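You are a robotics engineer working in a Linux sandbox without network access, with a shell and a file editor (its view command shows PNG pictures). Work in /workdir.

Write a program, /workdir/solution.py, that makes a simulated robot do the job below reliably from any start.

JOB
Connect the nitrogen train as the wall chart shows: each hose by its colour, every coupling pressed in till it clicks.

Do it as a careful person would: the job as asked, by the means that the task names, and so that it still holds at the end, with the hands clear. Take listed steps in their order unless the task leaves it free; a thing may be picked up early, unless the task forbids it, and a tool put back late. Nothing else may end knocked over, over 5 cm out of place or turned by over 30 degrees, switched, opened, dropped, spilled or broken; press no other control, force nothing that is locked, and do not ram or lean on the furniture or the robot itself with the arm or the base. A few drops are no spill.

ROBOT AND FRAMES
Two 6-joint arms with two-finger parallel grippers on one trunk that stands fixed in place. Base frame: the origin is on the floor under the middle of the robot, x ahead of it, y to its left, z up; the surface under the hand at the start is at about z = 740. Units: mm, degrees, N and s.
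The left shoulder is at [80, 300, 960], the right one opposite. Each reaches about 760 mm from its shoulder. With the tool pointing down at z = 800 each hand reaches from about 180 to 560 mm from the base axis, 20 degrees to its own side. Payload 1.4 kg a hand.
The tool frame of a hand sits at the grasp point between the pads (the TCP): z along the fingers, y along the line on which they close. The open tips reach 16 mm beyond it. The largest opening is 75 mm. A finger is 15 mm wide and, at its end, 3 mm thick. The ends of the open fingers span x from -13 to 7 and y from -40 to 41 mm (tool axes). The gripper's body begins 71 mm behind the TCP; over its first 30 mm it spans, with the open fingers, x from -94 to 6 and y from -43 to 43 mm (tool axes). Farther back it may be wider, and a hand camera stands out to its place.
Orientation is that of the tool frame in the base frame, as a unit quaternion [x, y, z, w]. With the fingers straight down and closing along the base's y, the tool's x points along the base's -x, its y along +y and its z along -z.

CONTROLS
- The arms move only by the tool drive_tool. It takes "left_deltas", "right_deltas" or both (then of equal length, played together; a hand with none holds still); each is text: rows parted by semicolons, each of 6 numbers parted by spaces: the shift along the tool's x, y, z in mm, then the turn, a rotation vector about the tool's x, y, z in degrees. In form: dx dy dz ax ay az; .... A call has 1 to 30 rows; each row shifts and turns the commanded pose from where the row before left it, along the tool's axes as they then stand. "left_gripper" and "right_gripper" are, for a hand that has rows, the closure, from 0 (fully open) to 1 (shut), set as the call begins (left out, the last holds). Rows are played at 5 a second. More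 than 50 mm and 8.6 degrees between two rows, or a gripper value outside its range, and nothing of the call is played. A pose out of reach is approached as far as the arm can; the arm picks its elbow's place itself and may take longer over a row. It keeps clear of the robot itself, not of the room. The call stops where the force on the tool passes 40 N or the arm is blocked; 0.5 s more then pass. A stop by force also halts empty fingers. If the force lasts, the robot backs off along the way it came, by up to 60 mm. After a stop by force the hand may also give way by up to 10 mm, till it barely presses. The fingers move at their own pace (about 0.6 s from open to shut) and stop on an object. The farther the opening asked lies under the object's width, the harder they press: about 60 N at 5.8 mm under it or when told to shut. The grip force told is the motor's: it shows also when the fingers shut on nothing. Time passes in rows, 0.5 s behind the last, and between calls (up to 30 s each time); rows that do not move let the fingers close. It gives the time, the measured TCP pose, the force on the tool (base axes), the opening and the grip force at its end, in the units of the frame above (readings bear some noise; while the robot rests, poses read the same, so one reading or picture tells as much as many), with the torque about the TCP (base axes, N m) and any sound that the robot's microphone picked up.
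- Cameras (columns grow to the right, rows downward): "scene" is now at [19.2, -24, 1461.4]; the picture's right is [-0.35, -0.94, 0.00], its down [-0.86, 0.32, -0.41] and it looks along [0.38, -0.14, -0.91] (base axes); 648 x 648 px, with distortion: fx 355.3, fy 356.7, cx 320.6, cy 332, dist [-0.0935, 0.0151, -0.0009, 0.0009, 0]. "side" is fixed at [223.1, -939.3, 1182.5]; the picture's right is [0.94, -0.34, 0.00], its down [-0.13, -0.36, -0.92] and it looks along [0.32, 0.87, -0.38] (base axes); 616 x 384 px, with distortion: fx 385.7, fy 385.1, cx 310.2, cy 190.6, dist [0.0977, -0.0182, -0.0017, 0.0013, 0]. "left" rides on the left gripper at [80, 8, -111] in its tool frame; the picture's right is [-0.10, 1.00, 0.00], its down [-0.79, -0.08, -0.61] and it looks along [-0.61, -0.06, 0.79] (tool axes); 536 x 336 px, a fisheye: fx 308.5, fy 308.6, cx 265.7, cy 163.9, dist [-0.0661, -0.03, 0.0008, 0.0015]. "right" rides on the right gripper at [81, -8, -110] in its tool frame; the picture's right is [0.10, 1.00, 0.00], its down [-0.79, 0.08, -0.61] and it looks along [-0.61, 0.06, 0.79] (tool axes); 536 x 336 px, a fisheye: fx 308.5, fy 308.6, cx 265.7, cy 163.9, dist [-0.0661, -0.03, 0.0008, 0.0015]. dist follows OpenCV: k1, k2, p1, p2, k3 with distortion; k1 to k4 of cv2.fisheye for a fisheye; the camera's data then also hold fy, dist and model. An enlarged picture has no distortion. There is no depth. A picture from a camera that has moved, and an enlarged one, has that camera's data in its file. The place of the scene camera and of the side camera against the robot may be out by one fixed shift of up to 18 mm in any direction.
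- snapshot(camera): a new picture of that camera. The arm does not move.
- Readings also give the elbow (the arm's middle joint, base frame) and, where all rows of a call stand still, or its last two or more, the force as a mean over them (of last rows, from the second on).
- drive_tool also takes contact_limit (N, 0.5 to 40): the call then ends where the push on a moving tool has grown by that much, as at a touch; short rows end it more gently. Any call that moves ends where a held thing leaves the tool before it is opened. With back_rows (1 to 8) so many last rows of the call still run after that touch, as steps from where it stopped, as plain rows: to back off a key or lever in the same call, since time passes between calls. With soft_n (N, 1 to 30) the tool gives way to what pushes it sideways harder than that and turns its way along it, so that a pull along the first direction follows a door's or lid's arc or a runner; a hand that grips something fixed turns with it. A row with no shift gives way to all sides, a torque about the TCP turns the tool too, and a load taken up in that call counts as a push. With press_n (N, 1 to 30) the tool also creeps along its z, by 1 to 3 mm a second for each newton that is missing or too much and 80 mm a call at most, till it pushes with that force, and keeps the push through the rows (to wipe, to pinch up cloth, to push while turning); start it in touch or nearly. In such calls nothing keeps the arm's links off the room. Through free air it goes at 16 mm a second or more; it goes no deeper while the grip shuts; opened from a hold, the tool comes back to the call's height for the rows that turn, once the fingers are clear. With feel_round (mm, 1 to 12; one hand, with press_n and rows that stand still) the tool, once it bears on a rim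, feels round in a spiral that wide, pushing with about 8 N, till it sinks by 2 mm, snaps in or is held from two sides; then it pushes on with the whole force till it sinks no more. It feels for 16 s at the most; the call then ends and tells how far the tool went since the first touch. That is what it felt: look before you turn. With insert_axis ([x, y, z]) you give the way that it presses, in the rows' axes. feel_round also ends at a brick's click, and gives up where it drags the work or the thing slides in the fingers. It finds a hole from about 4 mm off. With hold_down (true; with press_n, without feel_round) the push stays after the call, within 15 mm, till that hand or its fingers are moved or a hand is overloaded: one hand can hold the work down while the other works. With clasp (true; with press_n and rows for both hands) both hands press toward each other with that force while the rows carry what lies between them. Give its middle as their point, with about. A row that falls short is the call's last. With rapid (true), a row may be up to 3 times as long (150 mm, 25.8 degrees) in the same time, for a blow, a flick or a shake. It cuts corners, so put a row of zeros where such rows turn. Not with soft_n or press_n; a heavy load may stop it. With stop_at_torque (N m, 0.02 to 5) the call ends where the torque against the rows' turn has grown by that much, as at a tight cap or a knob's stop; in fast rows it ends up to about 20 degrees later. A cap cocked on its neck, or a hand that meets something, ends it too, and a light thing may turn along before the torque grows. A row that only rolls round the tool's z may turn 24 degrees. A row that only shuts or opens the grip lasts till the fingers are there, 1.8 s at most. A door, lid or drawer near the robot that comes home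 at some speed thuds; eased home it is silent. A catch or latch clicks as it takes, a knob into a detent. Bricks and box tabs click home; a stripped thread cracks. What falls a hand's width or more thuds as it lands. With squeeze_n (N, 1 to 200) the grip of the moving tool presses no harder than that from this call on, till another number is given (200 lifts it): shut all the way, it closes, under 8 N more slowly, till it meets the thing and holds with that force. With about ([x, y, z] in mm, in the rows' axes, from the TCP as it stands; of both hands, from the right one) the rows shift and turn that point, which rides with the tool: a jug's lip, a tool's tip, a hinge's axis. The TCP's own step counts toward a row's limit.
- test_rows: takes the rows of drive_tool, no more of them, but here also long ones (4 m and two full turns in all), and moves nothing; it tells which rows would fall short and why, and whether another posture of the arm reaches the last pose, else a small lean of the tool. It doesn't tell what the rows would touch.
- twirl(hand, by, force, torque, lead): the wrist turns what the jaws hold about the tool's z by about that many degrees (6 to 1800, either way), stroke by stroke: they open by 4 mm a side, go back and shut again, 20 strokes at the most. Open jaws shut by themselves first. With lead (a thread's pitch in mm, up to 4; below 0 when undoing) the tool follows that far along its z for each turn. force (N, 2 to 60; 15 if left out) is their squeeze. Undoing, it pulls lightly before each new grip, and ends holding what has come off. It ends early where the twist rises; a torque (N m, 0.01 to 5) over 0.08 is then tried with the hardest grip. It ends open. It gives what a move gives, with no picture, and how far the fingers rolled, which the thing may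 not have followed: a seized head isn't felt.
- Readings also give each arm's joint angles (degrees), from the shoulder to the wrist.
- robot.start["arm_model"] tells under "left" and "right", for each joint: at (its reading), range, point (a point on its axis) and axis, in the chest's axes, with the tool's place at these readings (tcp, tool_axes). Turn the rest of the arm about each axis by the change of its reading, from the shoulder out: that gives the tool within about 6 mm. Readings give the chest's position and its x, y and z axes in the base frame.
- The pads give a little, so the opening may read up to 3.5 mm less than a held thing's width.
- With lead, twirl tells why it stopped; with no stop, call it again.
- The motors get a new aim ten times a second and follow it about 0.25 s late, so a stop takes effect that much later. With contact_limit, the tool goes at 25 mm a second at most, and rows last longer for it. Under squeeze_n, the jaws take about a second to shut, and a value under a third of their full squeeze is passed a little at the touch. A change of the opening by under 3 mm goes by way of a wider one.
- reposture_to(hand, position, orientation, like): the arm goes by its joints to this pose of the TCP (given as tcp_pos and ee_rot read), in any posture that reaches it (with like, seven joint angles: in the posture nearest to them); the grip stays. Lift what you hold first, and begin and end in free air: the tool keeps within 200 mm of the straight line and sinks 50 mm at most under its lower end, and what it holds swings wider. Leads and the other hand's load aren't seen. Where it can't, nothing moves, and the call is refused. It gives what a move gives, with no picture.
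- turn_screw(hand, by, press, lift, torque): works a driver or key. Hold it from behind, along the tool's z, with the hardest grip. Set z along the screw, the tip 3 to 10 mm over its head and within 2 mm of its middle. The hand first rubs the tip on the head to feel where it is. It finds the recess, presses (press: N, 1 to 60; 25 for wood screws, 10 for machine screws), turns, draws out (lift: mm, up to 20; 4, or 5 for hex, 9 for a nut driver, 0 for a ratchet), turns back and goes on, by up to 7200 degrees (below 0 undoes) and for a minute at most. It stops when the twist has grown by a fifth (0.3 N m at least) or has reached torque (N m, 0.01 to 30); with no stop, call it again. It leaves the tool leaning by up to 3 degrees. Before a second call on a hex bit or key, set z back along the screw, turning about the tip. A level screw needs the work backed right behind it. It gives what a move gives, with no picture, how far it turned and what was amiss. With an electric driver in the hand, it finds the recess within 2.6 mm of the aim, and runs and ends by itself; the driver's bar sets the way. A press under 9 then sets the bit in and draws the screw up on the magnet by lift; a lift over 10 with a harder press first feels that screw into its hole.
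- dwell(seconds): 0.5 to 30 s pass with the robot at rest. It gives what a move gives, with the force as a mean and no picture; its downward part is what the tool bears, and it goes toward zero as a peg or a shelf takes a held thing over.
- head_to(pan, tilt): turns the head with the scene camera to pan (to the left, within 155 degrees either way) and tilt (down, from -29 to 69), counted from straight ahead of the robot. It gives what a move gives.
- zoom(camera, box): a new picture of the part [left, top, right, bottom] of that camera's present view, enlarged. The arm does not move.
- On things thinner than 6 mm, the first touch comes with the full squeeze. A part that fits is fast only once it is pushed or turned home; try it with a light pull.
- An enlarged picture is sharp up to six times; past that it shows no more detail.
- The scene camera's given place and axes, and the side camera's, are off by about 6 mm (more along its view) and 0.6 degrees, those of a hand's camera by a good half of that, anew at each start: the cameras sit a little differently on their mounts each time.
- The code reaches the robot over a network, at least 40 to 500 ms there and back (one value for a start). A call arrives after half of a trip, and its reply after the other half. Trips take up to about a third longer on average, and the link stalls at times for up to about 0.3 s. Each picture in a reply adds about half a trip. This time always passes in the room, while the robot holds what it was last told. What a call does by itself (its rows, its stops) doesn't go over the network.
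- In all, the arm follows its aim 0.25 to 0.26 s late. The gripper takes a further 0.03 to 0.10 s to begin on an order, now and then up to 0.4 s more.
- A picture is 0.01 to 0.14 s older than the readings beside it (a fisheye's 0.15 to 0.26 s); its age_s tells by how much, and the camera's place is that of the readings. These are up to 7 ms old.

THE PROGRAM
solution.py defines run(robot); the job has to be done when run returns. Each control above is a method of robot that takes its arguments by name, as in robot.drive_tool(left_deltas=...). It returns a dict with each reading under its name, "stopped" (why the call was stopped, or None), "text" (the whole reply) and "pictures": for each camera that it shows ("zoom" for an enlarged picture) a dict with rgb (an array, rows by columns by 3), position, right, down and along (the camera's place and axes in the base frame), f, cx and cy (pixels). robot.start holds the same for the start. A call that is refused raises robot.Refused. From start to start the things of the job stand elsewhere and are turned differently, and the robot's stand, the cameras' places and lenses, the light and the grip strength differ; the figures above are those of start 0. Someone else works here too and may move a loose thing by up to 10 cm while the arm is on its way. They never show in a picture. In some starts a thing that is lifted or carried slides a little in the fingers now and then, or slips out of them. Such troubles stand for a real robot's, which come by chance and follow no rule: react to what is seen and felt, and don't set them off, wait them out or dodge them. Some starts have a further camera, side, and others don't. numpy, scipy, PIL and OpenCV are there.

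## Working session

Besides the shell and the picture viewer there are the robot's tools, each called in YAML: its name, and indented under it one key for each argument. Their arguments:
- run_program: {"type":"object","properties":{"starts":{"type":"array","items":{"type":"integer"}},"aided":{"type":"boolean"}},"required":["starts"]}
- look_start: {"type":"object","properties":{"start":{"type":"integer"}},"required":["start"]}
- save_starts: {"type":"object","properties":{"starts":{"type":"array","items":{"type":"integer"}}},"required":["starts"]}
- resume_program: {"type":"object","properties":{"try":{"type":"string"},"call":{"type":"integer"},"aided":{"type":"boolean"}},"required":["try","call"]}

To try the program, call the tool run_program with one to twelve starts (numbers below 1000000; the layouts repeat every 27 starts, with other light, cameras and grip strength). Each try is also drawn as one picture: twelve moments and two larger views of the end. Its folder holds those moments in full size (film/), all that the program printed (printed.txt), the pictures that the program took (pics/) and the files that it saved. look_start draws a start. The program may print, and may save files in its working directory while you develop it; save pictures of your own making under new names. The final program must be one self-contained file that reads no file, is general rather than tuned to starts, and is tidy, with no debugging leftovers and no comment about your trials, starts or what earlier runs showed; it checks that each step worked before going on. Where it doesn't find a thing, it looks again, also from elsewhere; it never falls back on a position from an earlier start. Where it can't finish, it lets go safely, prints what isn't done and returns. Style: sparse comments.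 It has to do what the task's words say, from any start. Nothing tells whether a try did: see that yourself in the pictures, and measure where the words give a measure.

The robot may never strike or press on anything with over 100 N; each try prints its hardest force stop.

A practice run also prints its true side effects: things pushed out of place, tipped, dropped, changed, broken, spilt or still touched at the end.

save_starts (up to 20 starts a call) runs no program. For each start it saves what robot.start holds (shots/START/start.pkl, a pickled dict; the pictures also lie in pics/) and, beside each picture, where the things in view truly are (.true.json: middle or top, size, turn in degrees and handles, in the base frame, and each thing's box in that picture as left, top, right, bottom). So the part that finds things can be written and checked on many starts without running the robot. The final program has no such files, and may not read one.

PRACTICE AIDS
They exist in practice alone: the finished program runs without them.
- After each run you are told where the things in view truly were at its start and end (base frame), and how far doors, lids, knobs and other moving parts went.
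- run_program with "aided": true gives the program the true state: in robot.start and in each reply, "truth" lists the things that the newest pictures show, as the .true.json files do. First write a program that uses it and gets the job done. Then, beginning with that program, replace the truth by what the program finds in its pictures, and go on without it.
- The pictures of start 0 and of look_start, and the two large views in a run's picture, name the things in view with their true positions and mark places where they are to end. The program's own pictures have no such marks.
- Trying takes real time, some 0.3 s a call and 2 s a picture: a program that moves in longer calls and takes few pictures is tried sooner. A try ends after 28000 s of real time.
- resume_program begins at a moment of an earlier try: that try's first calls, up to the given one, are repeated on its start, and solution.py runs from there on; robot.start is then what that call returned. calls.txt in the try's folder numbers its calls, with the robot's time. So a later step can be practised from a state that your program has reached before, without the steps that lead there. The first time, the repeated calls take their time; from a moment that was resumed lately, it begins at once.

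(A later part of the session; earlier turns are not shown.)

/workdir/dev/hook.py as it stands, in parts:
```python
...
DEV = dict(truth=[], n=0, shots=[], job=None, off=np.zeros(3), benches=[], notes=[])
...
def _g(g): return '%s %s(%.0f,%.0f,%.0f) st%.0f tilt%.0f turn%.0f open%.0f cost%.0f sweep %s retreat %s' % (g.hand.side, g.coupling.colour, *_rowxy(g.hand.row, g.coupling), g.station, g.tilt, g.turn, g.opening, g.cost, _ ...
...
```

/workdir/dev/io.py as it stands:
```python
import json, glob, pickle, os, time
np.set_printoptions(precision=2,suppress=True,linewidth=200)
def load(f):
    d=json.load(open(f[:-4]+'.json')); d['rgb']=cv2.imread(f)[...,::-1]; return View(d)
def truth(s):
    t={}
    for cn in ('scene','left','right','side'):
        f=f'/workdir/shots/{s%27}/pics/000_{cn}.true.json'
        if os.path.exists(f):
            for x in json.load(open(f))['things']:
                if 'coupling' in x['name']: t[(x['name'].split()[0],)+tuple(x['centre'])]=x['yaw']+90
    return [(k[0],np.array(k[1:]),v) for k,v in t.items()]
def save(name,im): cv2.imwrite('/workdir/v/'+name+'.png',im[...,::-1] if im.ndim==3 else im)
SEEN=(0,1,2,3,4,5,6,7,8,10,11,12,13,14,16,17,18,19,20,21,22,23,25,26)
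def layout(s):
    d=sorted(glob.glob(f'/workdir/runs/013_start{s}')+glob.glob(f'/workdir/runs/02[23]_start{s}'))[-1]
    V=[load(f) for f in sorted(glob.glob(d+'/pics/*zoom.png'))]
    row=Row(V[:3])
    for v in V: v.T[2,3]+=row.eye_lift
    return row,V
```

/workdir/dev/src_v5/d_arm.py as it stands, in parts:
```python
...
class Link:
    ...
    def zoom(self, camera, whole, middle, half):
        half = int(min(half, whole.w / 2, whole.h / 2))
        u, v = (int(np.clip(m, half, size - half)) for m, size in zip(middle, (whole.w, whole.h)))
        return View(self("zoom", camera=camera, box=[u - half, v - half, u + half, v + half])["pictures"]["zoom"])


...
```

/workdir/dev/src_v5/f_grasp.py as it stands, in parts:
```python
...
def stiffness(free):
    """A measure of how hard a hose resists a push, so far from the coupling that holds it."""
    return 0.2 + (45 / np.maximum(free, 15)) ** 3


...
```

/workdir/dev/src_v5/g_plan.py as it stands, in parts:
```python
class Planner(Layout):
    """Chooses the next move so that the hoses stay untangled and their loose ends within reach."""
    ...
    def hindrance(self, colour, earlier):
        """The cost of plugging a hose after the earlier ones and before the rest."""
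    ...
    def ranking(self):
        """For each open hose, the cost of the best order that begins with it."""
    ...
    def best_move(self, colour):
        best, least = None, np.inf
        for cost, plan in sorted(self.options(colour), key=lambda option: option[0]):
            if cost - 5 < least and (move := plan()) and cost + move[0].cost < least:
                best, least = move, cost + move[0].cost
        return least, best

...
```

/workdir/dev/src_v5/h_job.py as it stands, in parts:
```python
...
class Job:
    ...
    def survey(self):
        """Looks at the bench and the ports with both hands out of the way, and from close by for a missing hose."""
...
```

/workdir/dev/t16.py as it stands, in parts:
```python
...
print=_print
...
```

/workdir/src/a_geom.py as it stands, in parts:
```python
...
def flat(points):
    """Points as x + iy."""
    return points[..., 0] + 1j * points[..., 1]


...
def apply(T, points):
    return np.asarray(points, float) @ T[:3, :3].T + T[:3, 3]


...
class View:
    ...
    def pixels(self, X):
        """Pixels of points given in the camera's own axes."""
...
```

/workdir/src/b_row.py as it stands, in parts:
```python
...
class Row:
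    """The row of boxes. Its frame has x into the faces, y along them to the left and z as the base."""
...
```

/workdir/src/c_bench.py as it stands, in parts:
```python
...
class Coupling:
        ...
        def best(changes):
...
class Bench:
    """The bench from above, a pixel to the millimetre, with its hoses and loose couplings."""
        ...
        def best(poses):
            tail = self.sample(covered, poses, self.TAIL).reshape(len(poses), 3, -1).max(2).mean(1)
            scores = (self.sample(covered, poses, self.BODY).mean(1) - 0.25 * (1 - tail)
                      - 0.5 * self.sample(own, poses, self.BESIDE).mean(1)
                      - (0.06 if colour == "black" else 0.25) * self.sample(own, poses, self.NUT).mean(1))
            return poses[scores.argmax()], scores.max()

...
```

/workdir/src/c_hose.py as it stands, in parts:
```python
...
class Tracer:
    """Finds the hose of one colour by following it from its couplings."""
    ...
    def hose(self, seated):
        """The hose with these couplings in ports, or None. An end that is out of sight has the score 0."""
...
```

```bash
cd /workdir && cat src/c_hose.py src/c_bench.py
```

```text
STRIDE, HOSE_LENGTH = 5.0, 350.0


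def meetings(a, b):
    """Where two lines cross: the index of the stretch on each, and the point."""
    u, v, offset = np.diff(a)[:, None], np.diff(b), b[:-1] - a[:-1, None]
    with np.errstate(all="ignore"):
        s, t = (offset / v).imag / (u / v).imag, (offset / u).imag / -(v / u).imag
    return [(i, j, a[i] + s[i, j] * u[i, 0]) for i, j in np.argwhere((s >= 0) & (s < 1) & (t >= 0) & (t < 1))]


def inside(line, points, inward):
    """How far points lie inside the loop of a line whose ends are carried on to the boxes."""
    loop = np.r_[line[0] + 300 * flat(inward), line, line[-1] + 300 * flat(inward)]
    polygon = np.float32(lifted(loop, 0)[:, :2])
    return np.array([cv2.pointPolygonTest(polygon, (float(p.real), float(p.imag)), True) for p in points])


class Hose:
    """A hose from the tip of its left coupling to that of its right one: line as it appears, points as it hangs."""

    LEAD = np.outer(np.arange(TIP, -COLLAR, -STRIDE), [1, 0, 0])

    def __init__(self, bench, ends, middle, score):
        self.bench, self.colour, self.score = bench, ends[0].colour, score
        first, second = (bench.apparent(apply(end.T, self.LEAD)) for end in ends)
        line = np.r_[first, middle, second[::-1]]
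        steps = np.diff(line)
        turning = np.angle(steps[1:] / steps[:-1]).sum()
        self.ends, self.line = (list(ends), line) if turning > 0 else (list(ends[::-1]), line[::-1])
        self.loose = [end for end in self.ends if end.port is None]
        self.free = np.min([self.from_end(end) + (1e3 if end.port is None else -TIP - COLLAR) for end in self.ends], 0)
        sag, reach = (36, 300) if self.loose else (17, 175)
        z = PORT_Z - sag * np.sin(np.pi / 2 * np.clip(self.free / reach, 0, 1)) ** 2
        self.points = on_level(bench.eye, lifted(self.line, AXIS_Z), z)

    def partner(self, end):
        return self.ends[end is self.ends[0]]

    def side(self, end):
        return 1 if end is self.ends[0] else -1

    def from_end(self, end):
        """The length along the hose from an end's tip to each point."""
        lengths = np.r_[0, np.cumsum(np.abs(np.diff(self.line)))]
        return lengths if end is self.ends[0] else lengths[-1] - lengths

    def frame(self, end, station):
        """The level pose on a coupling or its hose, at a station counted forward from the sleeve's middle."""
        if station > -COLLAR:
            return end.T @ shift(station)
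        near = np.abs(self.from_end(end) - TIP + station) < 11
        points = self.points[near][np.argsort(self.from_end(end)[near])]
        place = np.r_[points.mean(0)[:2], end.place[2] if station > -60 else AXIS_Z]
        return level(place, np.angle(flat(points[0] - points[-1]), deg=True))

    def height(self, end, station):
        return np.interp(TIP - station, *np.array(sorted(zip(self.from_end(end), self.points[:, 2]))).T)

    def showing_at(self, point):
        return self.bench.at(self.bench.shares[self.colour], np.array([point]))[0]

    def showing(self, index, point):
        """How clearly this hose shows at a point of its line."""
        if min(index, len(self.line) - 2 - index) < (TIP - HEX) / STRIDE:
            return 0.45
        way = self.line[index + 1] - self.line[index]
        return self.bench.at(self.bench.shares[self.colour], point + way / abs(way) * np.arange(-2, 3)).mean()

    def crossings(self, other):
        """The indices on this line and on the other's where this hose lies over the other."""
        return [(i, j) for i, j, point in meetings(self.line, other.line)
                if self.showing(i, point) - other.showing(j, point) > 0.2]

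    def hump(self, top, shares):
        """Lifts the points to a height where their share is 0, and less and less up to a share of 1."""
        z = 746 + (top - 746) * np.cos(np.pi / 2 * np.clip(shares, 0, 1)) ** 2
        self.points = on_level(self.bench.eye, lifted(self.line, AXIS_Z), np.maximum(self.points[:, 2], z))

    def rest_on(self, other):
        """Lifts this hose where it lies over another."""
        lengths = self.from_end(self.ends[0])
        for i, j in self.crossings(other):
            spans = np.clip([lengths[i] - TIP, lengths[-1] - lengths[i] - TIP], 20, 130)
            self.hump(other.points[j, 2] + 6, np.abs(lengths - lengths[i]) / np.where(lengths < lengths[i], *spans))

    def correct(self, end, T):
        """Puts a loose end where a close look has found it."""
        end.T = T
        self.hump(T[2, 3], self.from_end(end) / 130 - 0.5)

    def upper_end(self):
        """Where the hose crosses itself, the end whose part runs on top, unshaded by the other."""
        def shade(index, point):
            way = self.line[index + 1] - self.line[index]
            return self.bench.at(self.bench.image.max(2), point + way / abs(way) * np.arange(-7, 8)).min()

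        for i, j, point in meetings(self.line, self.line):
            if j > i + 3:
                return self.ends[int(shade(j, point) > shade(i, point))]
        return None


class Tracer:
    """Finds the hose of one colour by following it from its couplings."""

    def __init__(self, bench, colour):
        self.bench, self.colour = bench, colour
        others = np.max([share * (name != colour) for name, share in bench.shares.items()], 0)
        unknown = bench.hidden | (np.arange(len(others))[:, None] > bench.depth - 6) * (colour == "black")
        self.support = np.max([1.2 * cv2.GaussianBlur(bench.shares[colour], (0, 0), 2.2),
                               0.5 * cv2.GaussianBlur(others, (0, 0), 1.5), np.float32(0.5 * unknown)], 0)

    def follow(self, end, count):
        """The likeliest ways on from a coupling: their points, last directions and scores."""
        points = self.bench.apparent(apply(end.T, [[-COLLAR, 0, 0]]))[:, None]
        way, bend, score = -np.exp(1j * np.radians([end.heading])), np.zeros(1), np.zeros(1)
        for _ in range(count):
            parent, change = (g.ravel() for g in np.meshgrid(np.arange(len(score)), [0, 1.5, -1.5, 4, -4, 9, -9]))
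            bend = bend[parent] + change
            way = way[parent] * np.exp(1j * np.radians(bend))
            point = points[parent, -1] + STRIDE * way
            gain = self.bench.at(self.support, point)
            score = score[parent] + gain - (change / 12) ** 2 - (bend / 45) ** 2
            order = np.argsort(-score)
            cells = np.round(np.c_[point.real, point.imag, 8 * np.angle(way)] / np.where(gain > 0.55, 1.2, 2.5)[:, None])
            keep = order[np.sort(np.unique(cells[order] @ [1e8, 1e4, 1], return_index=True)[1])[:700]]
            points, way, bend, score = np.c_[points[parent[keep]], point[keep]], way[keep], bend[keep], score[keep]
        return points, way, score / count

    def joined(self, ends, halves):
        (a, way_a, score_a), (b, way_b, score_b) = halves
        join, bend = (b[:, -1] - a[:, -1, None]) / way_a[:, None], np.angle(-way_b / way_a[:, None])
        misfit = ((join.real - 22) / 14) ** 2 + ((join.imag - join.real * bend / 2) / 2.5) ** 2 + (bend / 0.5) ** 2
        scores = (score_a[:, None] + score_b - misfit / a.shape[1]) / 2
        i, j = np.unravel_index(scores.argmax(), scores.shape)
        return Hose(self.bench, ends, np.r_[a[i], b[j, ::-1]], scores[i, j])

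    def hose(self, seated):
        """The hose with these couplings in ports, or None. An end that is out of sight has the score 0."""
        taken = [self.bench.apparent(end.place) for end in seated]
        found = [end for end in self.bench.couplings(self.colour) if all(abs(flat(end.place) - p) > 20 for p in taken)]
        ends = seated + found[:2 * (2 - len(seated))]
        halves = [self.follow(end, int(HOSE_LENGTH / 2 / STRIDE) - 2) for end in ends]
        hoses = [self.joined((ends[i], ends[j]), (halves[i], halves[j]))
                 for i, j in combinations(range(len(ends)), 2) if i == 0 or not seated]
        best = max(hoses, key=lambda hose: hose.score + 0.5 * sum(end.score for end in hose.ends), default=None)
        if len(seated) == 2 or best and best.score > 0.35:
            return best
        if not ends or ends[0].score < 0.7:
            return None
        points, way, score = (part[0] for part in self.follow(ends[0], int(HOSE_LENGTH / STRIDE)))
        unseen = Coupling(self.colour, level(lifted(points[-1] + COLLAR * way, AXIS_Z), np.angle(way, deg=True)), 0)
        return Hose(self.bench, (ends[0], unseen), points[:-1], score)


TINTS = {"red": (33, 0.9), "yellow": (85, 1.2), "green": (173, 0.58), "blue": (241, 0.7)}


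def colour_shares(rgb, ground):
    """How much each pixel shows each hose colour, judged against the colour of the ground."""
    ratio = (rgb.astype(np.float32) + 4) / (np.asarray(ground, np.float32) + 4)
    r, g, b = np.moveaxis(np.log(ratio), -1, 0)
    x, y = (r - g) / 2 ** 0.5, (r + g - 2 * b) / 6 ** 0.5
    hue, depth, value = np.degrees(np.arctan2(y, x)), np.hypot(x, y), ratio.max(-1)
    shares = {name: np.clip((depth / full - 0.22) / 0.36, 0, 1) * (np.abs(wrap(hue - middle)) < 26) * (value > 0.15)
              for name, (middle, full) in TINTS.items()}
    shares["black"] = np.clip((0.72 - value) / 0.27, 0, 1) * np.clip((0.3 - depth) / 0.1, 0, 1)
    return {name: share.astype(np.float32) for name, share in shares.items()}


def patch(along, across, step=1.5):
    """Points that fill a rectangle in a coupling's frame."""
    spans = [np.linspace(a, b, 1 + max(1, round((b - a) / step))) for a, b in (along, across)]
    return np.stack(np.meshgrid(*spans), -1).reshape(-1, 2)


def around(shifts, *others):
    return np.stack(np.meshgrid(shifts, shifts, *others), -1).reshape(-1, 2 + len(others))


class Coupling:
    """A coupling, loose or in a port. Its frame sits in the middle of the coloured sleeve, x towards the stem."""

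    def __init__(self, colour, T, score, port=None):
        self.colour, self.T, self.score, self.port, self.checked = colour, T, score, port, False

    @property
    def place(self):
        return self.T[:3, 3]

    @property
    def heading(self):
        return np.degrees(np.arctan2(self.T[1, 0], self.T[0, 0]))

    def seen_in(self, view, eye):
        """This coupling as a close view shows it. Resting on a hose, it lies higher on its line of sight from the eye."""
        pixels = view.rgb.reshape(-1, 3)[::37]
        grey = pixels.min(1)
        shares = colour_shares(view.rgb, np.median(pixels[grey >= np.percentile(grey, 70)], 0))
        own = shares[self.colour]
        covered = np.maximum(own, 0.6 * np.max([s for name, s in shares.items() if name != "black"], 0))

        def best(changes):
            places = on_level(eye, self.place, AXIS_Z + changes[:, 3]) + changes[:, :3] * [1, 1, 0]
            angles = np.radians(self.heading + changes[:, 2])
            along = np.c_[np.cos(angles), np.sin(angles), 0 * angles]
            across = unit(np.cross(places - view.T[:3, 3], along))
            frames = np.stack([along, across, np.cross(across, along)], 1)

            def mean(image, points, height):
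                points = np.c_[points, np.full(len(points), height)]
                return view.sample(view.project(places[:, None] + points @ frames), image).mean(1)

            beside = np.vstack([patch((-9, 9), (side * 9.5, side * 11.5), 3) for side in (1, -1)])
            behind = np.vstack([patch((-27, -23), (side * 5.5, side * 7.5)) for side in (1, -1)])
            scores = (0.5 * mean(covered, patch((-10, 9), (-7.5, 7.5), 2.5), 0) - 0.4 * mean(own, beside, 0)
                      + 0.3 * mean(covered, patch((4, 10), (-3, 3)), 7.5) - 0.15 * mean(own, behind, 0)
                      + 0.2 * mean(covered, patch((-18, -12), (-4, 4), 2), 0)
                      - (0.05 if self.colour == "black" else 0.3) * mean(own, patch((12, 17), (-3, 3)), 7.5))
            i = np.argmax(scores - ((changes / [35, 35, 60, 200]) ** 2).sum(1) - 0.03 * (changes[:, 3] > 0))
            return changes[i], Coupling(self.colour, level(places[i], self.heading + changes[i, 2]), scores[i])

        rough, _ = best(around(np.arange(-8, 9, 2), np.arange(-12, 13, 4), (0, 10, 16, 22, 28)))
        return best(rough + around(np.arange(-1.5, 1.6, 0.5), np.arange(-3, 4, 1.5), [0]))[1]


class Bench:
    """The bench from above, a pixel to the millimetre, with its hoses and loose couplings."""

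    BODY = np.vstack([patch((-9.5, 9.5), (-7, 7)), patch((-17, -11), (-4, 4)), patch((-25, -19), (-1.5, 1.5))])
    NUT = patch((12.5, 17.5), (-6, 6))
    BESIDE = np.vstack([patch(along, across, step) * [1, side] for side in (1, -1) for along, across, step in (
        ((-9, 9), (10, 12), 3), ((-19, -12.5), (6.5, 9), 1.3), ((-25, -20.5), (5, 8), 1.5), ((21, 27), (5.5, 8), 2))])
    TAIL = np.vstack([patch((-s, -s + 0.1), (18 - s, s - 18), (s - 18) / 5)[::2] for s in (30, 36, 42)])

    def __init__(self, views, row):
        self.views, self.row, self.eye = views, row, views[0].T[:3, 3]
        self.corner = apply(row.T, [4, row.y[0] + 200, AXIS_Z])
        points = grid(self.corner, -row.left, -row.inward, int(row.y[0] - row.y[-1]) + 400, 340)
        self.image, self.seen = mosaic(views, points)
        self.image = cv2.GaussianBlur(self.image, (0, 0), 0.5)
        coarse = cv2.medianBlur(cv2.resize(self.image, None, fx=0.25, fy=0.25, interpolation=cv2.INTER_AREA), 17)
        ground = cv2.resize(coarse, self.image.shape[1::-1])
        self.ground = np.median(self.image[30:200][self.seen[30:200]], 0)
        self.shares = colour_shares(self.image, np.maximum(ground, 0.7 * self.ground))
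        dark = np.median((self.shares["black"] * self.seen)[150:, 150:-150], axis=1) > 0.2
        self.depth = 150 + (dark.argmax() if dark.any() else len(dark))
        self.shares["black"][:6] = self.shares["black"][self.depth - 5:] = 0
        wide = cv2.morphologyEx(self.shares["black"], cv2.MORPH_OPEN, np.ones((29, 29), np.uint8))
        self.hidden = ndimage.maximum_filter((wide > 0.5) | ~self.seen, 5)
        for share in self.shares.values():
            share[self.hidden] = 0
        self.hoses = np.max(list(self.shares.values()), 0)

    def pixels(self, points):
        """Columns and rows of points given as x + iy."""
        d = (flat(self.corner) - points) / flat(self.row.inward)
        return np.stack([d.imag, d.real], -1).astype(np.float32)

    def at(self, image, points):
        uv = self.pixels(points).reshape(len(points), -1, 2)
        return cv2.remap(image, uv, None, cv2.INTER_LINEAR, borderMode=cv2.BORDER_REPLICATE).reshape(points.shape)

    def apparent(self, points):
        """Where points that may lie higher appear on the bench."""
        return flat(on_level(self.eye, points, AXIS_Z))

    def sample(self, image, poses, points):
        """The image at the points of each pose (x, y, heading)."""
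        poses = np.atleast_2d(poses)
        return self.at(image, flat(poses)[:, None] + np.exp(1j * np.radians(poses[:, 2:])) * flat(points))

    def couplings(self, colour):
        own = self.shares[colour]
        covered = np.maximum(own, 0.6 * self.hoses)

        def best(poses):
            tail = self.sample(covered, poses, self.TAIL).reshape(len(poses), 3, -1).max(2).mean(1)
            scores = (self.sample(covered, poses, self.BODY).mean(1) - 0.25 * (1 - tail)
                      - 0.5 * self.sample(own, poses, self.BESIDE).mean(1)
                      - (0.06 if colour == "black" else 0.25) * self.sample(own, poses, self.NUT).mean(1))
            return poses[scores.argmax()], scores.max()

        thick = cv2.GaussianBlur(own, (0, 0), 4.5)
        spots = np.argwhere((thick == ndimage.maximum_filter(thick, 9)) & (thick > 0.45))
        found = []
        for i, j in sorted(spots, key=lambda spot: -thick[tuple(spot)])[:20]:
            start = (self.corner - j * self.row.left - i * self.row.inward)[:2]
            rough, _ = best(np.r_[start, 0] + around(np.arange(-8, 9, 2), np.arange(0, 360, 12)))
            found.append(best(rough + around(np.arange(-2, 2.1, 0.5), np.arange(-12, 13, 2))))
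        kept = []
        for (x, y, heading), score in sorted(found, key=lambda f: -f[1]):
            if score > 0.5 and all(np.hypot(*(c.place[:2] - [x, y])) > 14 for c in kept):
                kept.append(Coupling(colour, level([x, y, AXIS_Z], heading), score))
        return kept

    def in_port(self, port, colour):
        """A coupling of this colour in a port, as deep as fits best; its score tells whether it is there."""
        row, place = self.row, self.row.ports[port]
        corner = place + 17 * row.left + 10 * row.inward
        image = mosaic(self.views, grid(corner, -row.left / 2, -row.inward / 2, 69, 144))[0]
        angles = np.linspace(0, 6.3, 24)[:, None]
        rim = np.cos(angles) * row.left + np.sin(angles) * UP

        def silhouette(*cylinders):
            shape = np.zeros(image.shape[:2], np.float32)
            for *span, radius in cylinders:
                points = np.vstack([place - ahead * row.inward + radius * rim for ahead in span])
                uv = 2 * (corner - on_level(self.eye, points, PORT_Z)) @ np.c_[row.left, row.inward]
                cv2.fillConvexPoly(shape, cv2.convexHull(np.int32(8 * uv)), 1, shift=3)
            return cv2.GaussianBlur(shape, (0, 0), 1)

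        share = colour_shares(image, self.ground)[colour]
        shape = silhouette((0 if colour == "black" else 8.7, 27.3, 8.2), (27, 35.3, 5), (35, 70, 3))[6:114, 6:63]
        weight = np.ones_like(share)
        if colour == "black":
            # Black shows well against the ring and the bench, but hardly against the face.
            grey = image.mean(2, dtype=np.float32) / self.ground.mean(dtype=np.float32)
            behind = np.maximum(np.minimum(grey[:, :7].mean(1), grey[:, -7:].mean(1))[:, None], 0.7 * silhouette((0, 0, 8.5)))
            weight = np.clip(behind / 0.35 - 0.9, 0.1, 1)
            share = np.clip((0.95 - grey / behind) / 0.35, 0, 1)
        sums = [cv2.matchTemplate(weight * a, b, cv2.TM_CCORR) for a, b in ((share, shape), (share, 0 * shape + 1), (1, shape))]
        match = 2 * sums[0] / (sums[1] + sums[2])
        out = (match.max(1).argmax() - 6) / 2
        return Coupling(colour, row.before(port, out - SEATED), match.max(), port)
```

```bash
cd /workdir && cat dev/t26.py dev/t16.py dev/t18.py; python3 - <<'E'
import glob,re,collections
R=collections.defaultdict(list)
for f in sorted(glob.glob('runs/0*_*/log.txt')):
    run=f.split('/')[1]; n=int(run[:3]); s=int(run.split('start')[1])
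    if n<27 or n==42: continue
    t=open(f).read(); order=[]
    for m in re.finditer(r'\] PLUG \w+ (\w+)\(',t):
        c={'blue':'B','black':'K'}.get(m[1],m[1][0].upper())
        if c not in order: order.append(c)
    fails=len([l for l in t.split('\n') if 'trying again' in l and 'stopped in row' not in l])
    R[s%27].append('%d:%s/%d/%d'%(n,''.join(order),fails,len(re.findall(r'\] LAY',t))))
for k in sorted(R): print(k,' '.join(R[k]))
E
```

```text
# order of hoses vs trouble
import glob,re,sys,collections
rows=[]
for f in sorted(glob.glob('/workdir/runs/02[78]*/log.txt')+glob.glob('/workdir/runs/03*/log.txt')+glob.glob('/workdir/runs/04*/log.txt')):
    L=open(f).read().split('\n'); order=[]; cur=None; hard=collections.Counter(); fail=collections.Counter()
    for l in L:
        m=re.search(r'(PLUG|LAY) \w+ (\w+)\(.*cost(-?\d+)',l)
        if m: cur=m.group(2); hard[cur]+=int(m.group(3))>18
        m=re.search(r'probe (\d) .*SNAP',l)
        if m: order.append(int(m.group(1)))
        if 'trying again' in l and 'left the tool' not in l: fail[cur]+=1
    if len(order)<10: continue
    C={0:'B',2:'B',1:'R',3:'R',4:'Y',7:'Y',5:'G',8:'G',6:'K',9:'K'}
    o=lambda s:''.join(dict.fromkeys(C[p] for p in order if C[p] in s)); p=lambda s:''.join(str(p) for p in order if C[p] in s)
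    n=lambda c,s:sum(c[k] for k in s)
    rows.append((o('YGK'),p('YGK'),n(hard,('yellow','green','black')),n(fail,('yellow','green','black')),o('BR'),p('BR'),n(hard,('red','blue')),n(fail,('red','blue')),f.split('start')[1].split('/')[0]))
for a in (0,4):
    for k in sorted({r[a] for r in rows}): print(k,' '.join('%s:%s(%d,%d)'%(r[8],r[a+1],r[a+2],r[a+3]) for r in rows if r[a]==k))
# first planner move on all layouts, offline
import glob, sys, os
os.chdir('/tmp')
for f in sorted(glob.glob('/workdir/src/*.py'))+['/workdir/dev/hook.py','/workdir/dev/io.py']: exec(open(f).read())
print=_print
W={"blue": (0, 2), "red": (1, 3), "yellow": (4, 7), "green": (5, 8), "black": (6, 9)}
ims=[]
for s in ([int(a) for a in sys.argv[1:]] or SEEN):
    row,V=layout(s); B=Bench(V[-3:],row)
    st=pickle.load(open(f'/workdir/shots/{s}/start.pkl','rb')); job=Job(type('R',(),dict(start=st)))
    for h in job.hands: h.row=row
    H={k:Tracer(B,k).hose([]) for k in W}; t=time.time()
    p=Planner(B,H,W,job.hands,[],Counter()); g,goal=p.next_move(Counter(),150); route=p.route_to_spot(g,goal) if np.ndim(goal) else p.route_to_port(g,goal)
    print(s,'x%.0f'%row.T[0,3],_g(g),'SPOT' if np.ndim(goal) else goal,len(route),{k[:3]:round(v) for k,v in p.ranking().items()},'t%.1f'%(time.time()-t))
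    im=draw(p,g,route); cv2.putText(im,str(s),(140,330),0,0.8,(255,255,0),2); ims.append(im[:,110:-110])
ims=[cv2.resize(i,None,fx=0.7,fy=0.7,interpolation=cv2.INTER_AREA) for i in ims]; ims+=[ims[0]*0]*(-len(ims)%3)
for k in range(0,len(ims),12): save('ab'[k//12],np.vstack([np.hstack(ims[i:i+3]) for i in range(k,min(k+12,len(ims)),3)]))
# replan offline: t18.py RUN survey...
import glob, sys, os, re
os.chdir('/tmp')
for f in sorted(glob.glob('/workdir/src/*.py'))+['/workdir/dev/hook.py','/workdir/dev/io.py']: exec(open(f).read())
print=_print
def rebuild(run,k):
    d='/workdir/runs/'+run; n=int(re.search(r'\[(\d+) \d+s\] SURVEY %d '%k,open(d+'/log.txt').read()).group(1))
    S=pickle.load(open(d+'/states.pkl','rb')); n0=max(m for m in S if m<=n-1)
    st=pickle.load(open('/workdir/shots/%d/start.pkl'%(int(run.split('start')[1])%27),'rb'))
    job=restore(type('R',(),dict(start=st)),run,n0); job.tried=[]; job.doubted=[]
    Z=[int(l.split()[0]) for l in open(d+'/calls.txt') if l.split()[-1]=='zoom']; F=sorted(glob.glob(d+'/pics/*_zoom.png'),key=lambda f:int(os.path.basename(f).split('_')[0]))
    V=[load(f) for z,f in zip(Z,F) if n-3<z<=n]
    for v in V: v.T[2,3]+=job.row.eye_lift
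    job.park=lambda h:None; job.scene=lambda *a:V
    return job,Job.survey(job)
if __name__=='__main__' and len(sys.argv)>2:
    ims=[]
    for a in sys.argv[1:]:
        if 'start' in a: run=a; continue
        job,p=rebuild(run,int(a)); t=time.time(); m=p.next_move(Counter(),150); g=None; route=()
        if m:
            g,goal=m; route=p.route_to_spot(g,goal) if np.ndim(goal) else p.route_to_port(g,goal)
            print(run,a,_g(g),'SPOT' if np.ndim(goal) else goal,len(route),{k[:3]:round(v) for k,v in p.ranking().items()},[round(c) for c,_ in p.options(g.coupling.colour)],'t%.1f'%(time.time()-t))
        im=draw(p,g,route); cv2.putText(im,run+':'+a,(120,330),0,0.8,(255,255,0),2); ims.append(im[:,110:-110])
    k=0.7 if len(ims)>4 else 1; n=3 if len(ims)>4 else 2
    ims=[cv2.resize(i,None,fx=k,fy=k,interpolation=cv2.INTER_AREA) for i in ims]; ims+=[ims[0]*0]*(-len(ims)%n)
    save('s',np.vstack([np.hstack(ims[i:i+n]) for i in range(0,len(ims),n)]))
0 29:/0/0 36:GYKRB/0/2 39:GYKBR/0/1
1 36:RYKGB/0/3 39:RYKGB/0/4 41:RYGKB/0/3
2 27:RYGKB/0/1 39:GBRYK/0/2
3 39:YGRKB/0/1
4 27:YKBGR/0/4 36:YKBGR/1/4 39:YBGKR/0/4
5 30:YBKRG/1/4 36:YRKBG/0/2 36:RYKBG/0/2 37:YBKRG/13/19 37:YBKRG/0/1 38:YBKRG/0/2 38:RYKBG/0/2 38:YRKBG/0/2 38:YBKRG/0/2 39:RYKBG/0/2
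6 27:YBKGR/1/1 39:RYBGK/1/1
7 27:RGYKB/0/1 39:RGYKB/1/3 40:RGYKB/3/15 41:RGYKB/0/2 41:RGYKB/0/1 41:RGYKB/0/0
8 28:/0/0 30:GBRYK/0/3 39:GBRYK/0/3
9 30:RGYKB/1/1 39:RGYKB/0/1
10 30:RGBYK/0/1 39:RGBYK/0/1 41:RGBYK/1/1
11 30:RYKBG/0/2 39:RYGBK/0/1
12 28:RGBYK/1/0 36:RBYKG/0/2 40:RBGYK/0/1
13 28:BRKYG/6/10 37:RKYBG/0/3 37:RKYGB/1/4 38:RKYGB/2/3 41:RKYGB/0/7
14 30:GBRYK/1/2 40:GBRYK/1/1
15 30:RGYKB/0/1 36:RGYKB/0/1 36:RGYKB/0/1 40:RGYKB/1/1 41:RGYKB/6/1
16 30:YBKRG/0/3 40:YBRGK/0/2
17 28:BKRYG/2/5 37:BRYKG/5/4 37:BRYKG/6/4 38:BKRGY/1/3 38:BKRGY/3/8 38:BKRGY/1/4 38:BKRGY/0/6 41:BKRGY/3/4
18 28:RGYKB/0/7 37:RYKGB/0/4 37:GBRYK/1/6 38:RGBYK/0/7
19 30:RGYKB/1/4 36:RGYKB/1/3 40:RGYKB/2/6
20 28:BRYKG/1/11 37:BRGYK/1/4 37:BRYKG/0/4 40:YBRKG/2/7 41:BGRYK/0/5
21 30:GBRYK/0/1 40:GBRYK/0/1
22 28:YGKRB/0/4 40:YRGKB/0/3
23 28:YBRKG/0/1 40:/0/0 41:BRYGK/0/2 41:YBRGK/0/1
24 30:GBRYK/0/2 36:GBRYK/0/2 40:GYBRK/0/1
25 30:GYBRK/0/1 36:YBRKG/2/6 38:GYBKR/0/0
26 36:BKYRG/1/4 37:BKYGR/0/2 37:BKYRG/0/4 38:BKYRG/3/7 40:BKYRG/5/7 41:BKYRG/1/4
```

```bash
cd /workdir && cat > dev/t43.py <<'E'
# best full orders per layout, offline, for variants of overhang
import glob, sys, os
os.chdir('/tmp')
for f in sorted(glob.glob('/workdir/src/*.py'))+['/workdir/dev/hook.py','/workdir/dev/io.py']: exec(open(f).read())
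print=_print
W={"blue": (0, 2), "red": (1, 3), "yellow": (4, 7), "green": (5, 8), "black": (6, 9)}
L={'blue':'B','black':'K','red':'R','green':'G','yellow':'Y'}
old=Planner.overhang
def new(self,colour,places):
    arch=self.arch(colour); free=np.minimum(np.abs(arch-arch[0]),np.abs(arch-arch[-1]))-27
    d=np.abs(places[:,None]-arch)
    return (np.maximum(32-d,0)*stiffness(free+15)+K*np.clip(1.5-d/12,0,1)*np.clip((free-40)/50,0,1)).max(1)
for s in ([int(a) for a in sys.argv[1:]] or SEEN):
    row,V=layout(s); B=Bench(V[-3:],row)
    st=pickle.load(open(f'/workdir/shots/{s}/start.pkl','rb')); job=Job(type('R',(),dict(start=st)))
    H={k:Tracer(B,k).hose([]) for k in W}
    p=Planner(B,H,W,job.hands,[],Counter()); out=[]
    for K in (0,25):
        Planner.overhang=new
        h=cache(lambda c,e:p.hindrance(c,e)); best={}
        for o in permutations(W):
            c=sum(h(o[i],frozenset(o[:i])) for i in range(5)); k=''.join(L[x] for x in o if L[x] in 'YGK')
            if c<best.get(k,(1e9,))[0]: best[k]=(c,''.join(L[x] for x in o))
        out.append(' '.join('%s:%.0f'%(b,a) for a,b in sorted(best.values())[:4]))
    print(s,' | '.join(out))
E
python3 dev/t43.py
```

```text
0 BRGYK:122 BRKGY:170 BRGKY:173 BYGRK:197 | BRGYK:122 BRKGY:170 BRGKY:173 BYGRK:197
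1 BRYGK:131 BRGYK:145 BRYKG:179 BRGKY:231 | BRYGK:131 BRGYK:151 BRYKG:179 BGKYR:239
2 BYGKR:79 BRGYK:116 BRYKG:127 BRGKY:161 | BYGKR:79 BRGYK:116 BRYKG:127 BRGKY:161
3 YGRBK:105 GRBYK:126 YKGRB:153 KYGRB:188 | YGRBK:105 GRBYK:151 YKGRB:153 KYGRB:196
4 RBYGK:96 RBGYK:132 RBYKG:144 RBGKY:217 | RBYGK:105 RBGYK:141 RBYKG:153 RGKYB:226
5 BYKGR:233 BRKYG:257 BRKGY:260 BRYGK:298 | BYKGR:233 BRKYG:257 BRKGY:260 BRYGK:298
6 RBYGK:97 RBGYK:120 RBYKG:125 RBKGY:233 | RBYGK:97 RBGYK:120 RBYKG:125 RBKGY:240
7 RBGYK:138 YGRBK:213 YKGRB:225 RBKGY:294 | RBGYK:151 YGRBK:226 YKGRB:237 RBKGY:331
8 BRGYK:130 BRYGK:186 BRYKG:212 BRKGY:245 | BRGYK:142 BRYGK:186 BRYKG:212 BRKGY:268
10 RGYKB:119 RBGKY:189 RBKGY:192 RBYGK:227 | RBGYK:144 RBGKY:197 RBKGY:200 RBYGK:227
11 RBYGK:195 RGYKB:205 RBYKG:233 RBKGY:284 | RBYGK:195 RBGYK:216 RBYKG:233 RBKGY:326
12 RBGYK:131 RBYGK:202 RBYKG:220 RBKGY:292 | RBGYK:131 RBYGK:219 RBYKG:228 RBKGY:292
13 RBKYG:248 RBKGY:260 RBYKG:261 RBYGK:272 | RBKYG:251 RKGYB:261 RBYKG:262 RBYGK:272
14 BRGYK:100 BRYGK:116 BRGKY:141 BRKGY:144 | BRGYK:100 BRYGK:116 BRGKY:141 BRKGY:144
16 BRYGK:152 BRGYK:172 BRYKG:200 BRGKY:261 | BRYGK:152 BRGYK:172 BRYKG:200 BRGKY:267
17 BRGYK:254 BRKGY:292 BRGKY:294 BRYGK:324 | BRGYK:254 BRKGY:292 BRGKY:294 BRYGK:328
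18 RBGYK:187 RBYGK:262 RBYKG:273 RBKGY:296 | RBGYK:192 RBYGK:267 RBYKG:278 RBKGY:300
19 RBGYK:183 RBYGK:231 RBYKG:243 RBKGY:325 | BRGYK:186 BRYGK:241 BRYKG:247 BRKGY:329
20 BRYGK:259 BRGYK:259 BRYKG:288 BRKGY:337 | BRYGK:259 BRGYK:259 BRYKG:288 BRKGY:337
21 BRGYK:130 BRYGK:165 BRYKG:209 BRKGY:214 | BRGYK:130 BRYGK:165 BRYKG:209 BRKGY:214
22 BRGYK:235 BRYGK:255 BRYKG:295 BRGKY:386 | BRGYK:235 BRYGK:255 BRYKG:295 BRGKY:386
23 BRGYK:204 BRYGK:224 BRYKG:251 BRKGY:267 | BRGYK:204 BRYGK:224 BRYKG:251 BRKGY:267
25 BRGYK:128 BRYGK:143 BRYKG:171 BRKGY:196 | BRGYK:128 BRYGK:143 BRYKG:171 BRKGY:196
26 BRKYG:243 BRYKG:246 BRKGY:256 BRYGK:283 | BRYKG:246 BRKYG:250 BRKGY:263 BRYGK:283
```

```bash
cd /workdir && cat > dev/t44.py <<'E'
# t44.py RUN survey... : re-plan from a tidy run's pictures (nominal hands)
import glob, sys, os
A=sys.argv[1:]; os.chdir('/tmp')
for f in sorted(glob.glob('/workdir/src/*.py'))+['/workdir/dev/hook.py','/workdir/dev/io.py']: exec(open(f).read())
print=_print; _say=lambda *a:None
W={"blue": (0, 2), "red": (1, 3), "yellow": (4, 7), "green": (5, 8), "black": (6, 9)}
fs=sorted(glob.glob(f'/workdir/runs/{A[0]}/pics/*zoom.png'),key=lambda f:int(os.path.basename(f).split('_')[0]))
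V=[load(f) for f in fs]; row=Row(V[:3]); sc=[v for v in V if v.T[2,3]>1300][4:]
for v in sc: v.T[2,3]+=row.eye_lift
st=pickle.load(open('/workdir/shots/%d/start.pkl'%(int(A[0].split('start')[1])%27),'rb'))
for k in map(int,A[1:]):
    job=Job(type('R',(),dict(start=st))); job.row=row; job.wanted=W; DEV['benches'].append(0)
    for h in job.hands: h.row=row
    job.park=lambda h:None; job.scene=lambda *a:sc[3*k-3:3*k]; job.close_looks=lambda:[]
    p=job.survey(); p.dearest=150
    print('survey',k,{c:round(v) for c,v in p.ranking().items()})
    for c in p.open:
        cost,m=p.best_move(c); print('  ',c,round(cost,1),m and _g(m[0]), m and ('SPOT' if np.ndim(m[1]) else m[1]))
E
python3 dev/t44.py 043_start1002 1 2 10 12
```

```text
survey 1 {'blue': 227, 'red': 164, 'yellow': 104, 'green': 125, 'black': 188}
   blue 82.2 left blue(110,-122,-27) st12 tilt44 turn0 open25 cost44 sweep None retreat (0,0) SPOT
   red -1.6 left red(29,-70,-7) st-3 tilt44 turn0 open32 cost-3 sweep None retreat (0,0) 1
   yellow 1.2 right yellow(146,-531,5) st-3 tilt44 turn0 open32 cost-6 sweep None retreat (0,0) 7
   green 10.2 right green(74,-286,-17) st-3 tilt44 turn0 open32 cost-1 sweep None retreat (0,0) 8
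   black -8.3 right black(152,-666,-7) st-3 tilt44 turn0 open32 cost-9 sweep None retreat (0,0) 9
survey 2 {'blue': 227, 'red': 164, 'yellow': 104, 'green': 126, 'black': 188}
   blue 82.2 left blue(110,-122,-27) st12 tilt44 turn0 open25 cost44 sweep None retreat (0,0) SPOT
   red -1.6 left red(29,-70,-7) st-3 tilt44 turn0 open32 cost-3 sweep None retreat (0,0) 1
   yellow 1.1 right yellow(146,-527,5) st-3 tilt44 turn0 open32 cost-6 sweep None retreat (0,0) 7
   green 10.2 right green(74,-286,-17) st-3 tilt44 turn0 open32 cost-1 sweep None retreat (0,0) 8
   black -8.3 right black(151,-666,-7) st-3 tilt44 turn0 open32 cost-9 sweep None retreat (0,0) 9
survey 10 {'yellow': 67, 'black': 133}
   yellow 80.7 right yellow(153,-481,3) st-3 tilt44 turn0 open32 cost3 sweep (0,8) retreat (0,8) 4
   black -8.3 right black(151,-666,-7) st-3 tilt44 turn0 open32 cost-9 sweep None retreat (0,0) 9
survey 12 {'yellow': 85}
   yellow 92.6 right yellow(154,-481,3) st1 tilt44 turn0 open32 cost5 sweep (0,8) retreat (-4,8) 4
```

```bash
cd /workdir && grep -h -B3 -A1 "passed its limit" runs/03[6789]_*/log.txt runs/04[012]_*/log.txt | cut -c1-190 | grep -v "trying again" | head -70; grep -l "passed its limit" runs/0[34]*/log.txt runs/043*/printed.txt; sed -n 36,62p runs/043_start1002/calls.txt | tr '\n' ';'
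```

```text
[175 252s]    probe 6 -2.0,-1.1 -> -2.4,2.4 3N:5.9 12N:12.9 21N:16.1 pull 1.5 true-nom [-4.   0.3 -2. ] yaw -0 pitch -5 SNAP
[181 260s] SURVEY 5 yel(138,-416,4) yel(127,-459,8) gre(115,-301,30) gre(91,-345,30) blu(56,-172,16) blu(45,-220,14) 1:12.0 3:11.5 6:12.0 9:12.5 
[181 260s] PLUG right yellow(127,-459,8) st-3 tilt44 turn0 open32 cost7 sweep (-8,0) retreat (-30,0) 7 False route 6
[195 279s]   ! None stopped in row 1 (right hand): the force on the tool passed its limit at 40 N (the readings are from after the stop); the commanded pose is now the measured one []
[202 287s] SURVEY 6 yel(137,-416,6) yel(127,-451,10) gre(115,-301,30) gre(91,-345,30) blu(56,-172,16) blu(44,-220,14) 1:12.0 3:11.5 6:11.5 9:12.5 
--
[535 818s]    pressed 21N:11.3 []
[537 821s] PRESS right black(18,-675,0) st-3 tilt44 turn0 open30 cost0 sweep None retreat (0,0) route 0
[540 824s]    settle 0 [12.5 -3.5 31.7] load [ 0.1  1.4 -0.1  0.   0.2  0.1]
[541 826s]   ! None stopped in row 9 (right hand): the force on the tool passed its limit at 44 N (the readings are from after the stop); the commanded pose is now the measured one []
[548 832s] SURVEY 16  1:12.0 3:12.0 4:12.0 7:12.5 5:11.5 8:12.0 0:12.0 2:12.0 6:12.0 9:13.0 
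--
[43 49s] calib right True 8 [2, 4, 4, 7, 5, 3, 2, 4] [ -0.5  -0.5  -0.2  -2.3   1.2  -1.8  -8.8 -15.6  -5.5  -2.4   0.9  -4.9   3.4   0.6   0.1  -0.3   0.1   0.1]
[47 54s] SURVEY 1 red(85,19,-28) red(109,-25,-30) yel(160,-463,22) yel(123,-495,24) gre(86,-267,32) gre(61,-310,32) blu(139,-154,36) blu(110,-194,38) bla(132,-567,-24) bla(158,-614,-24)  
[47 54s] PLUG left red(109,-25,-30) st-3 tilt44 turn0 open32 cost-5 sweep None retreat (0,0) 3 False route 4
[52 62s]   ! None stopped in row 3 (left hand): the force on the tool passed its limit at 40 N (the readings are from after the stop); the commanded pose is now the measured one []
[59 70s] SURVEY 2 red(85,19,-28) red(109,-25,-30) yel(160,-463,22) yel(123,-495,24) gre(86,-267,32) gre(61,-310,32) blu(140,-154,38) blu(110,-194,38) bla(132,-567,-24) bla(158,-614,-24)  
runs/030_start73/log.txt
runs/037_start229/log.txt
runs/039_start385/log.txt
runs/041_start439/log.txt
runs/043_start1002/printed.txt
36 43.6 s drive_tool;37 43.7 s snapshot;38 45.8 s drive_tool;39 45.9 s snapshot;40 47.4 s drive_tool;41 47.5 s snapshot;42 51.5 s drive_tool;43 51.6 s snapshot;44 56.2 s drive_tool;45 56.3 s zoom;46 56.5 s zoom;47 56.7 s zoom;48 61.8 s drive_tool;49 61.9 s snapshot;50 62.1 s zoom;51 63.5 s drive_tool;52 64.4 s drive_tool;53 66.0 s drive_tool;54 66.8 s drive_tool;55 67.7 s drive_tool;56 68.5 s drive_tool;57 69.4 s drive_tool;58 71.1 s drive_tool;59 72.9 s drive_tool;60 75.9 s drive_tool;61 76.8 s reposture_to;62 76.9 s zoom;
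```

```bash
cd /workdir && cat >> dev/t44.py <<'E'
    im=cv2.resize(p.bench.image,None,fx=3,fy=3,interpolation=cv2.INTER_CUBIC); px=lambda P:np.int32(16*(3*p.bench.pixels(P)+1))
    for h in p.hoses.values():
        for q in px(h.line): cv2.circle(im,tuple(map(int,q)),20,(255,255,255),-1,cv2.LINE_AA,4)
        for q in px(flat(h.points)): cv2.circle(im,tuple(map(int,q)),20,(255,0,255),-1,cv2.LINE_AA,4)
        for e in h.loose: cv2.polylines(im,[px(flat(apply(e.T,[[-10,-8,0],[10,-8,0],[10,8,0],[-10,8,0]])))],True,(0,255,255),1,cv2.LINE_AA,4)
    e=p.hoses[p.open[0]].loose[0]; u,v=(3*p.bench.pixels(np.array([flat(e.place)]))[0]).astype(int)
    globals().setdefault('ims',[]).append(im[max(v-200,0):max(v-200,0)+400,u-200:u+300])
save('s',np.hstack(ims))
E
python3 dev/t44.py 043_start1002 8 10 12 | grep -v "^  " ; ls runs/043_start1002/pics/ | grep png | sort -n | awk -F_ '$1>280 && $1<520' | tr '\n' ' '
```

```text
survey 8 {'blue': 86, 'yellow': 86, 'black': 153}
survey 10 {'yellow': 67, 'black': 133}
survey 12 {'yellow': 85}
285_zoom.png 286_zoom.png 287_zoom.png 289_left.png 290_zoom.png 308_left.png 320_zoom.png 321_zoom.png 322_zoom.png 325_right.png 326_zoom.png 350_zoom.png 351_zoom.png 352_zoom.png 354_right.png 355_zoom.png 369_right.png 389_zoom.png 390_zoom.png 391_zoom.png 393_right.png 394_zoom.png 412_right.png 424_zoom.png 425_zoom.png 426_zoom.png 428_right.png 429_zoom.png 431_zoom.png 432_zoom.png 433_zoom.png 435_right.png 459_zoom.png 460_zoom.png 461_zoom.png 463_right.png 464_zoom.png 466_zoom.png 467_zoom.png 468_zoom.png 470_right.png 486_zoom.png 487_zoom.png 488_zoom.png 490_right.png 491_zoom.png 507_zoom.png 508_zoom.png 509_zoom.png 511_right.png 512_zoom.png 514_zoom.png 515_zoom.png 516_zoom.png 518_right.png 519_zoom.png 
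```

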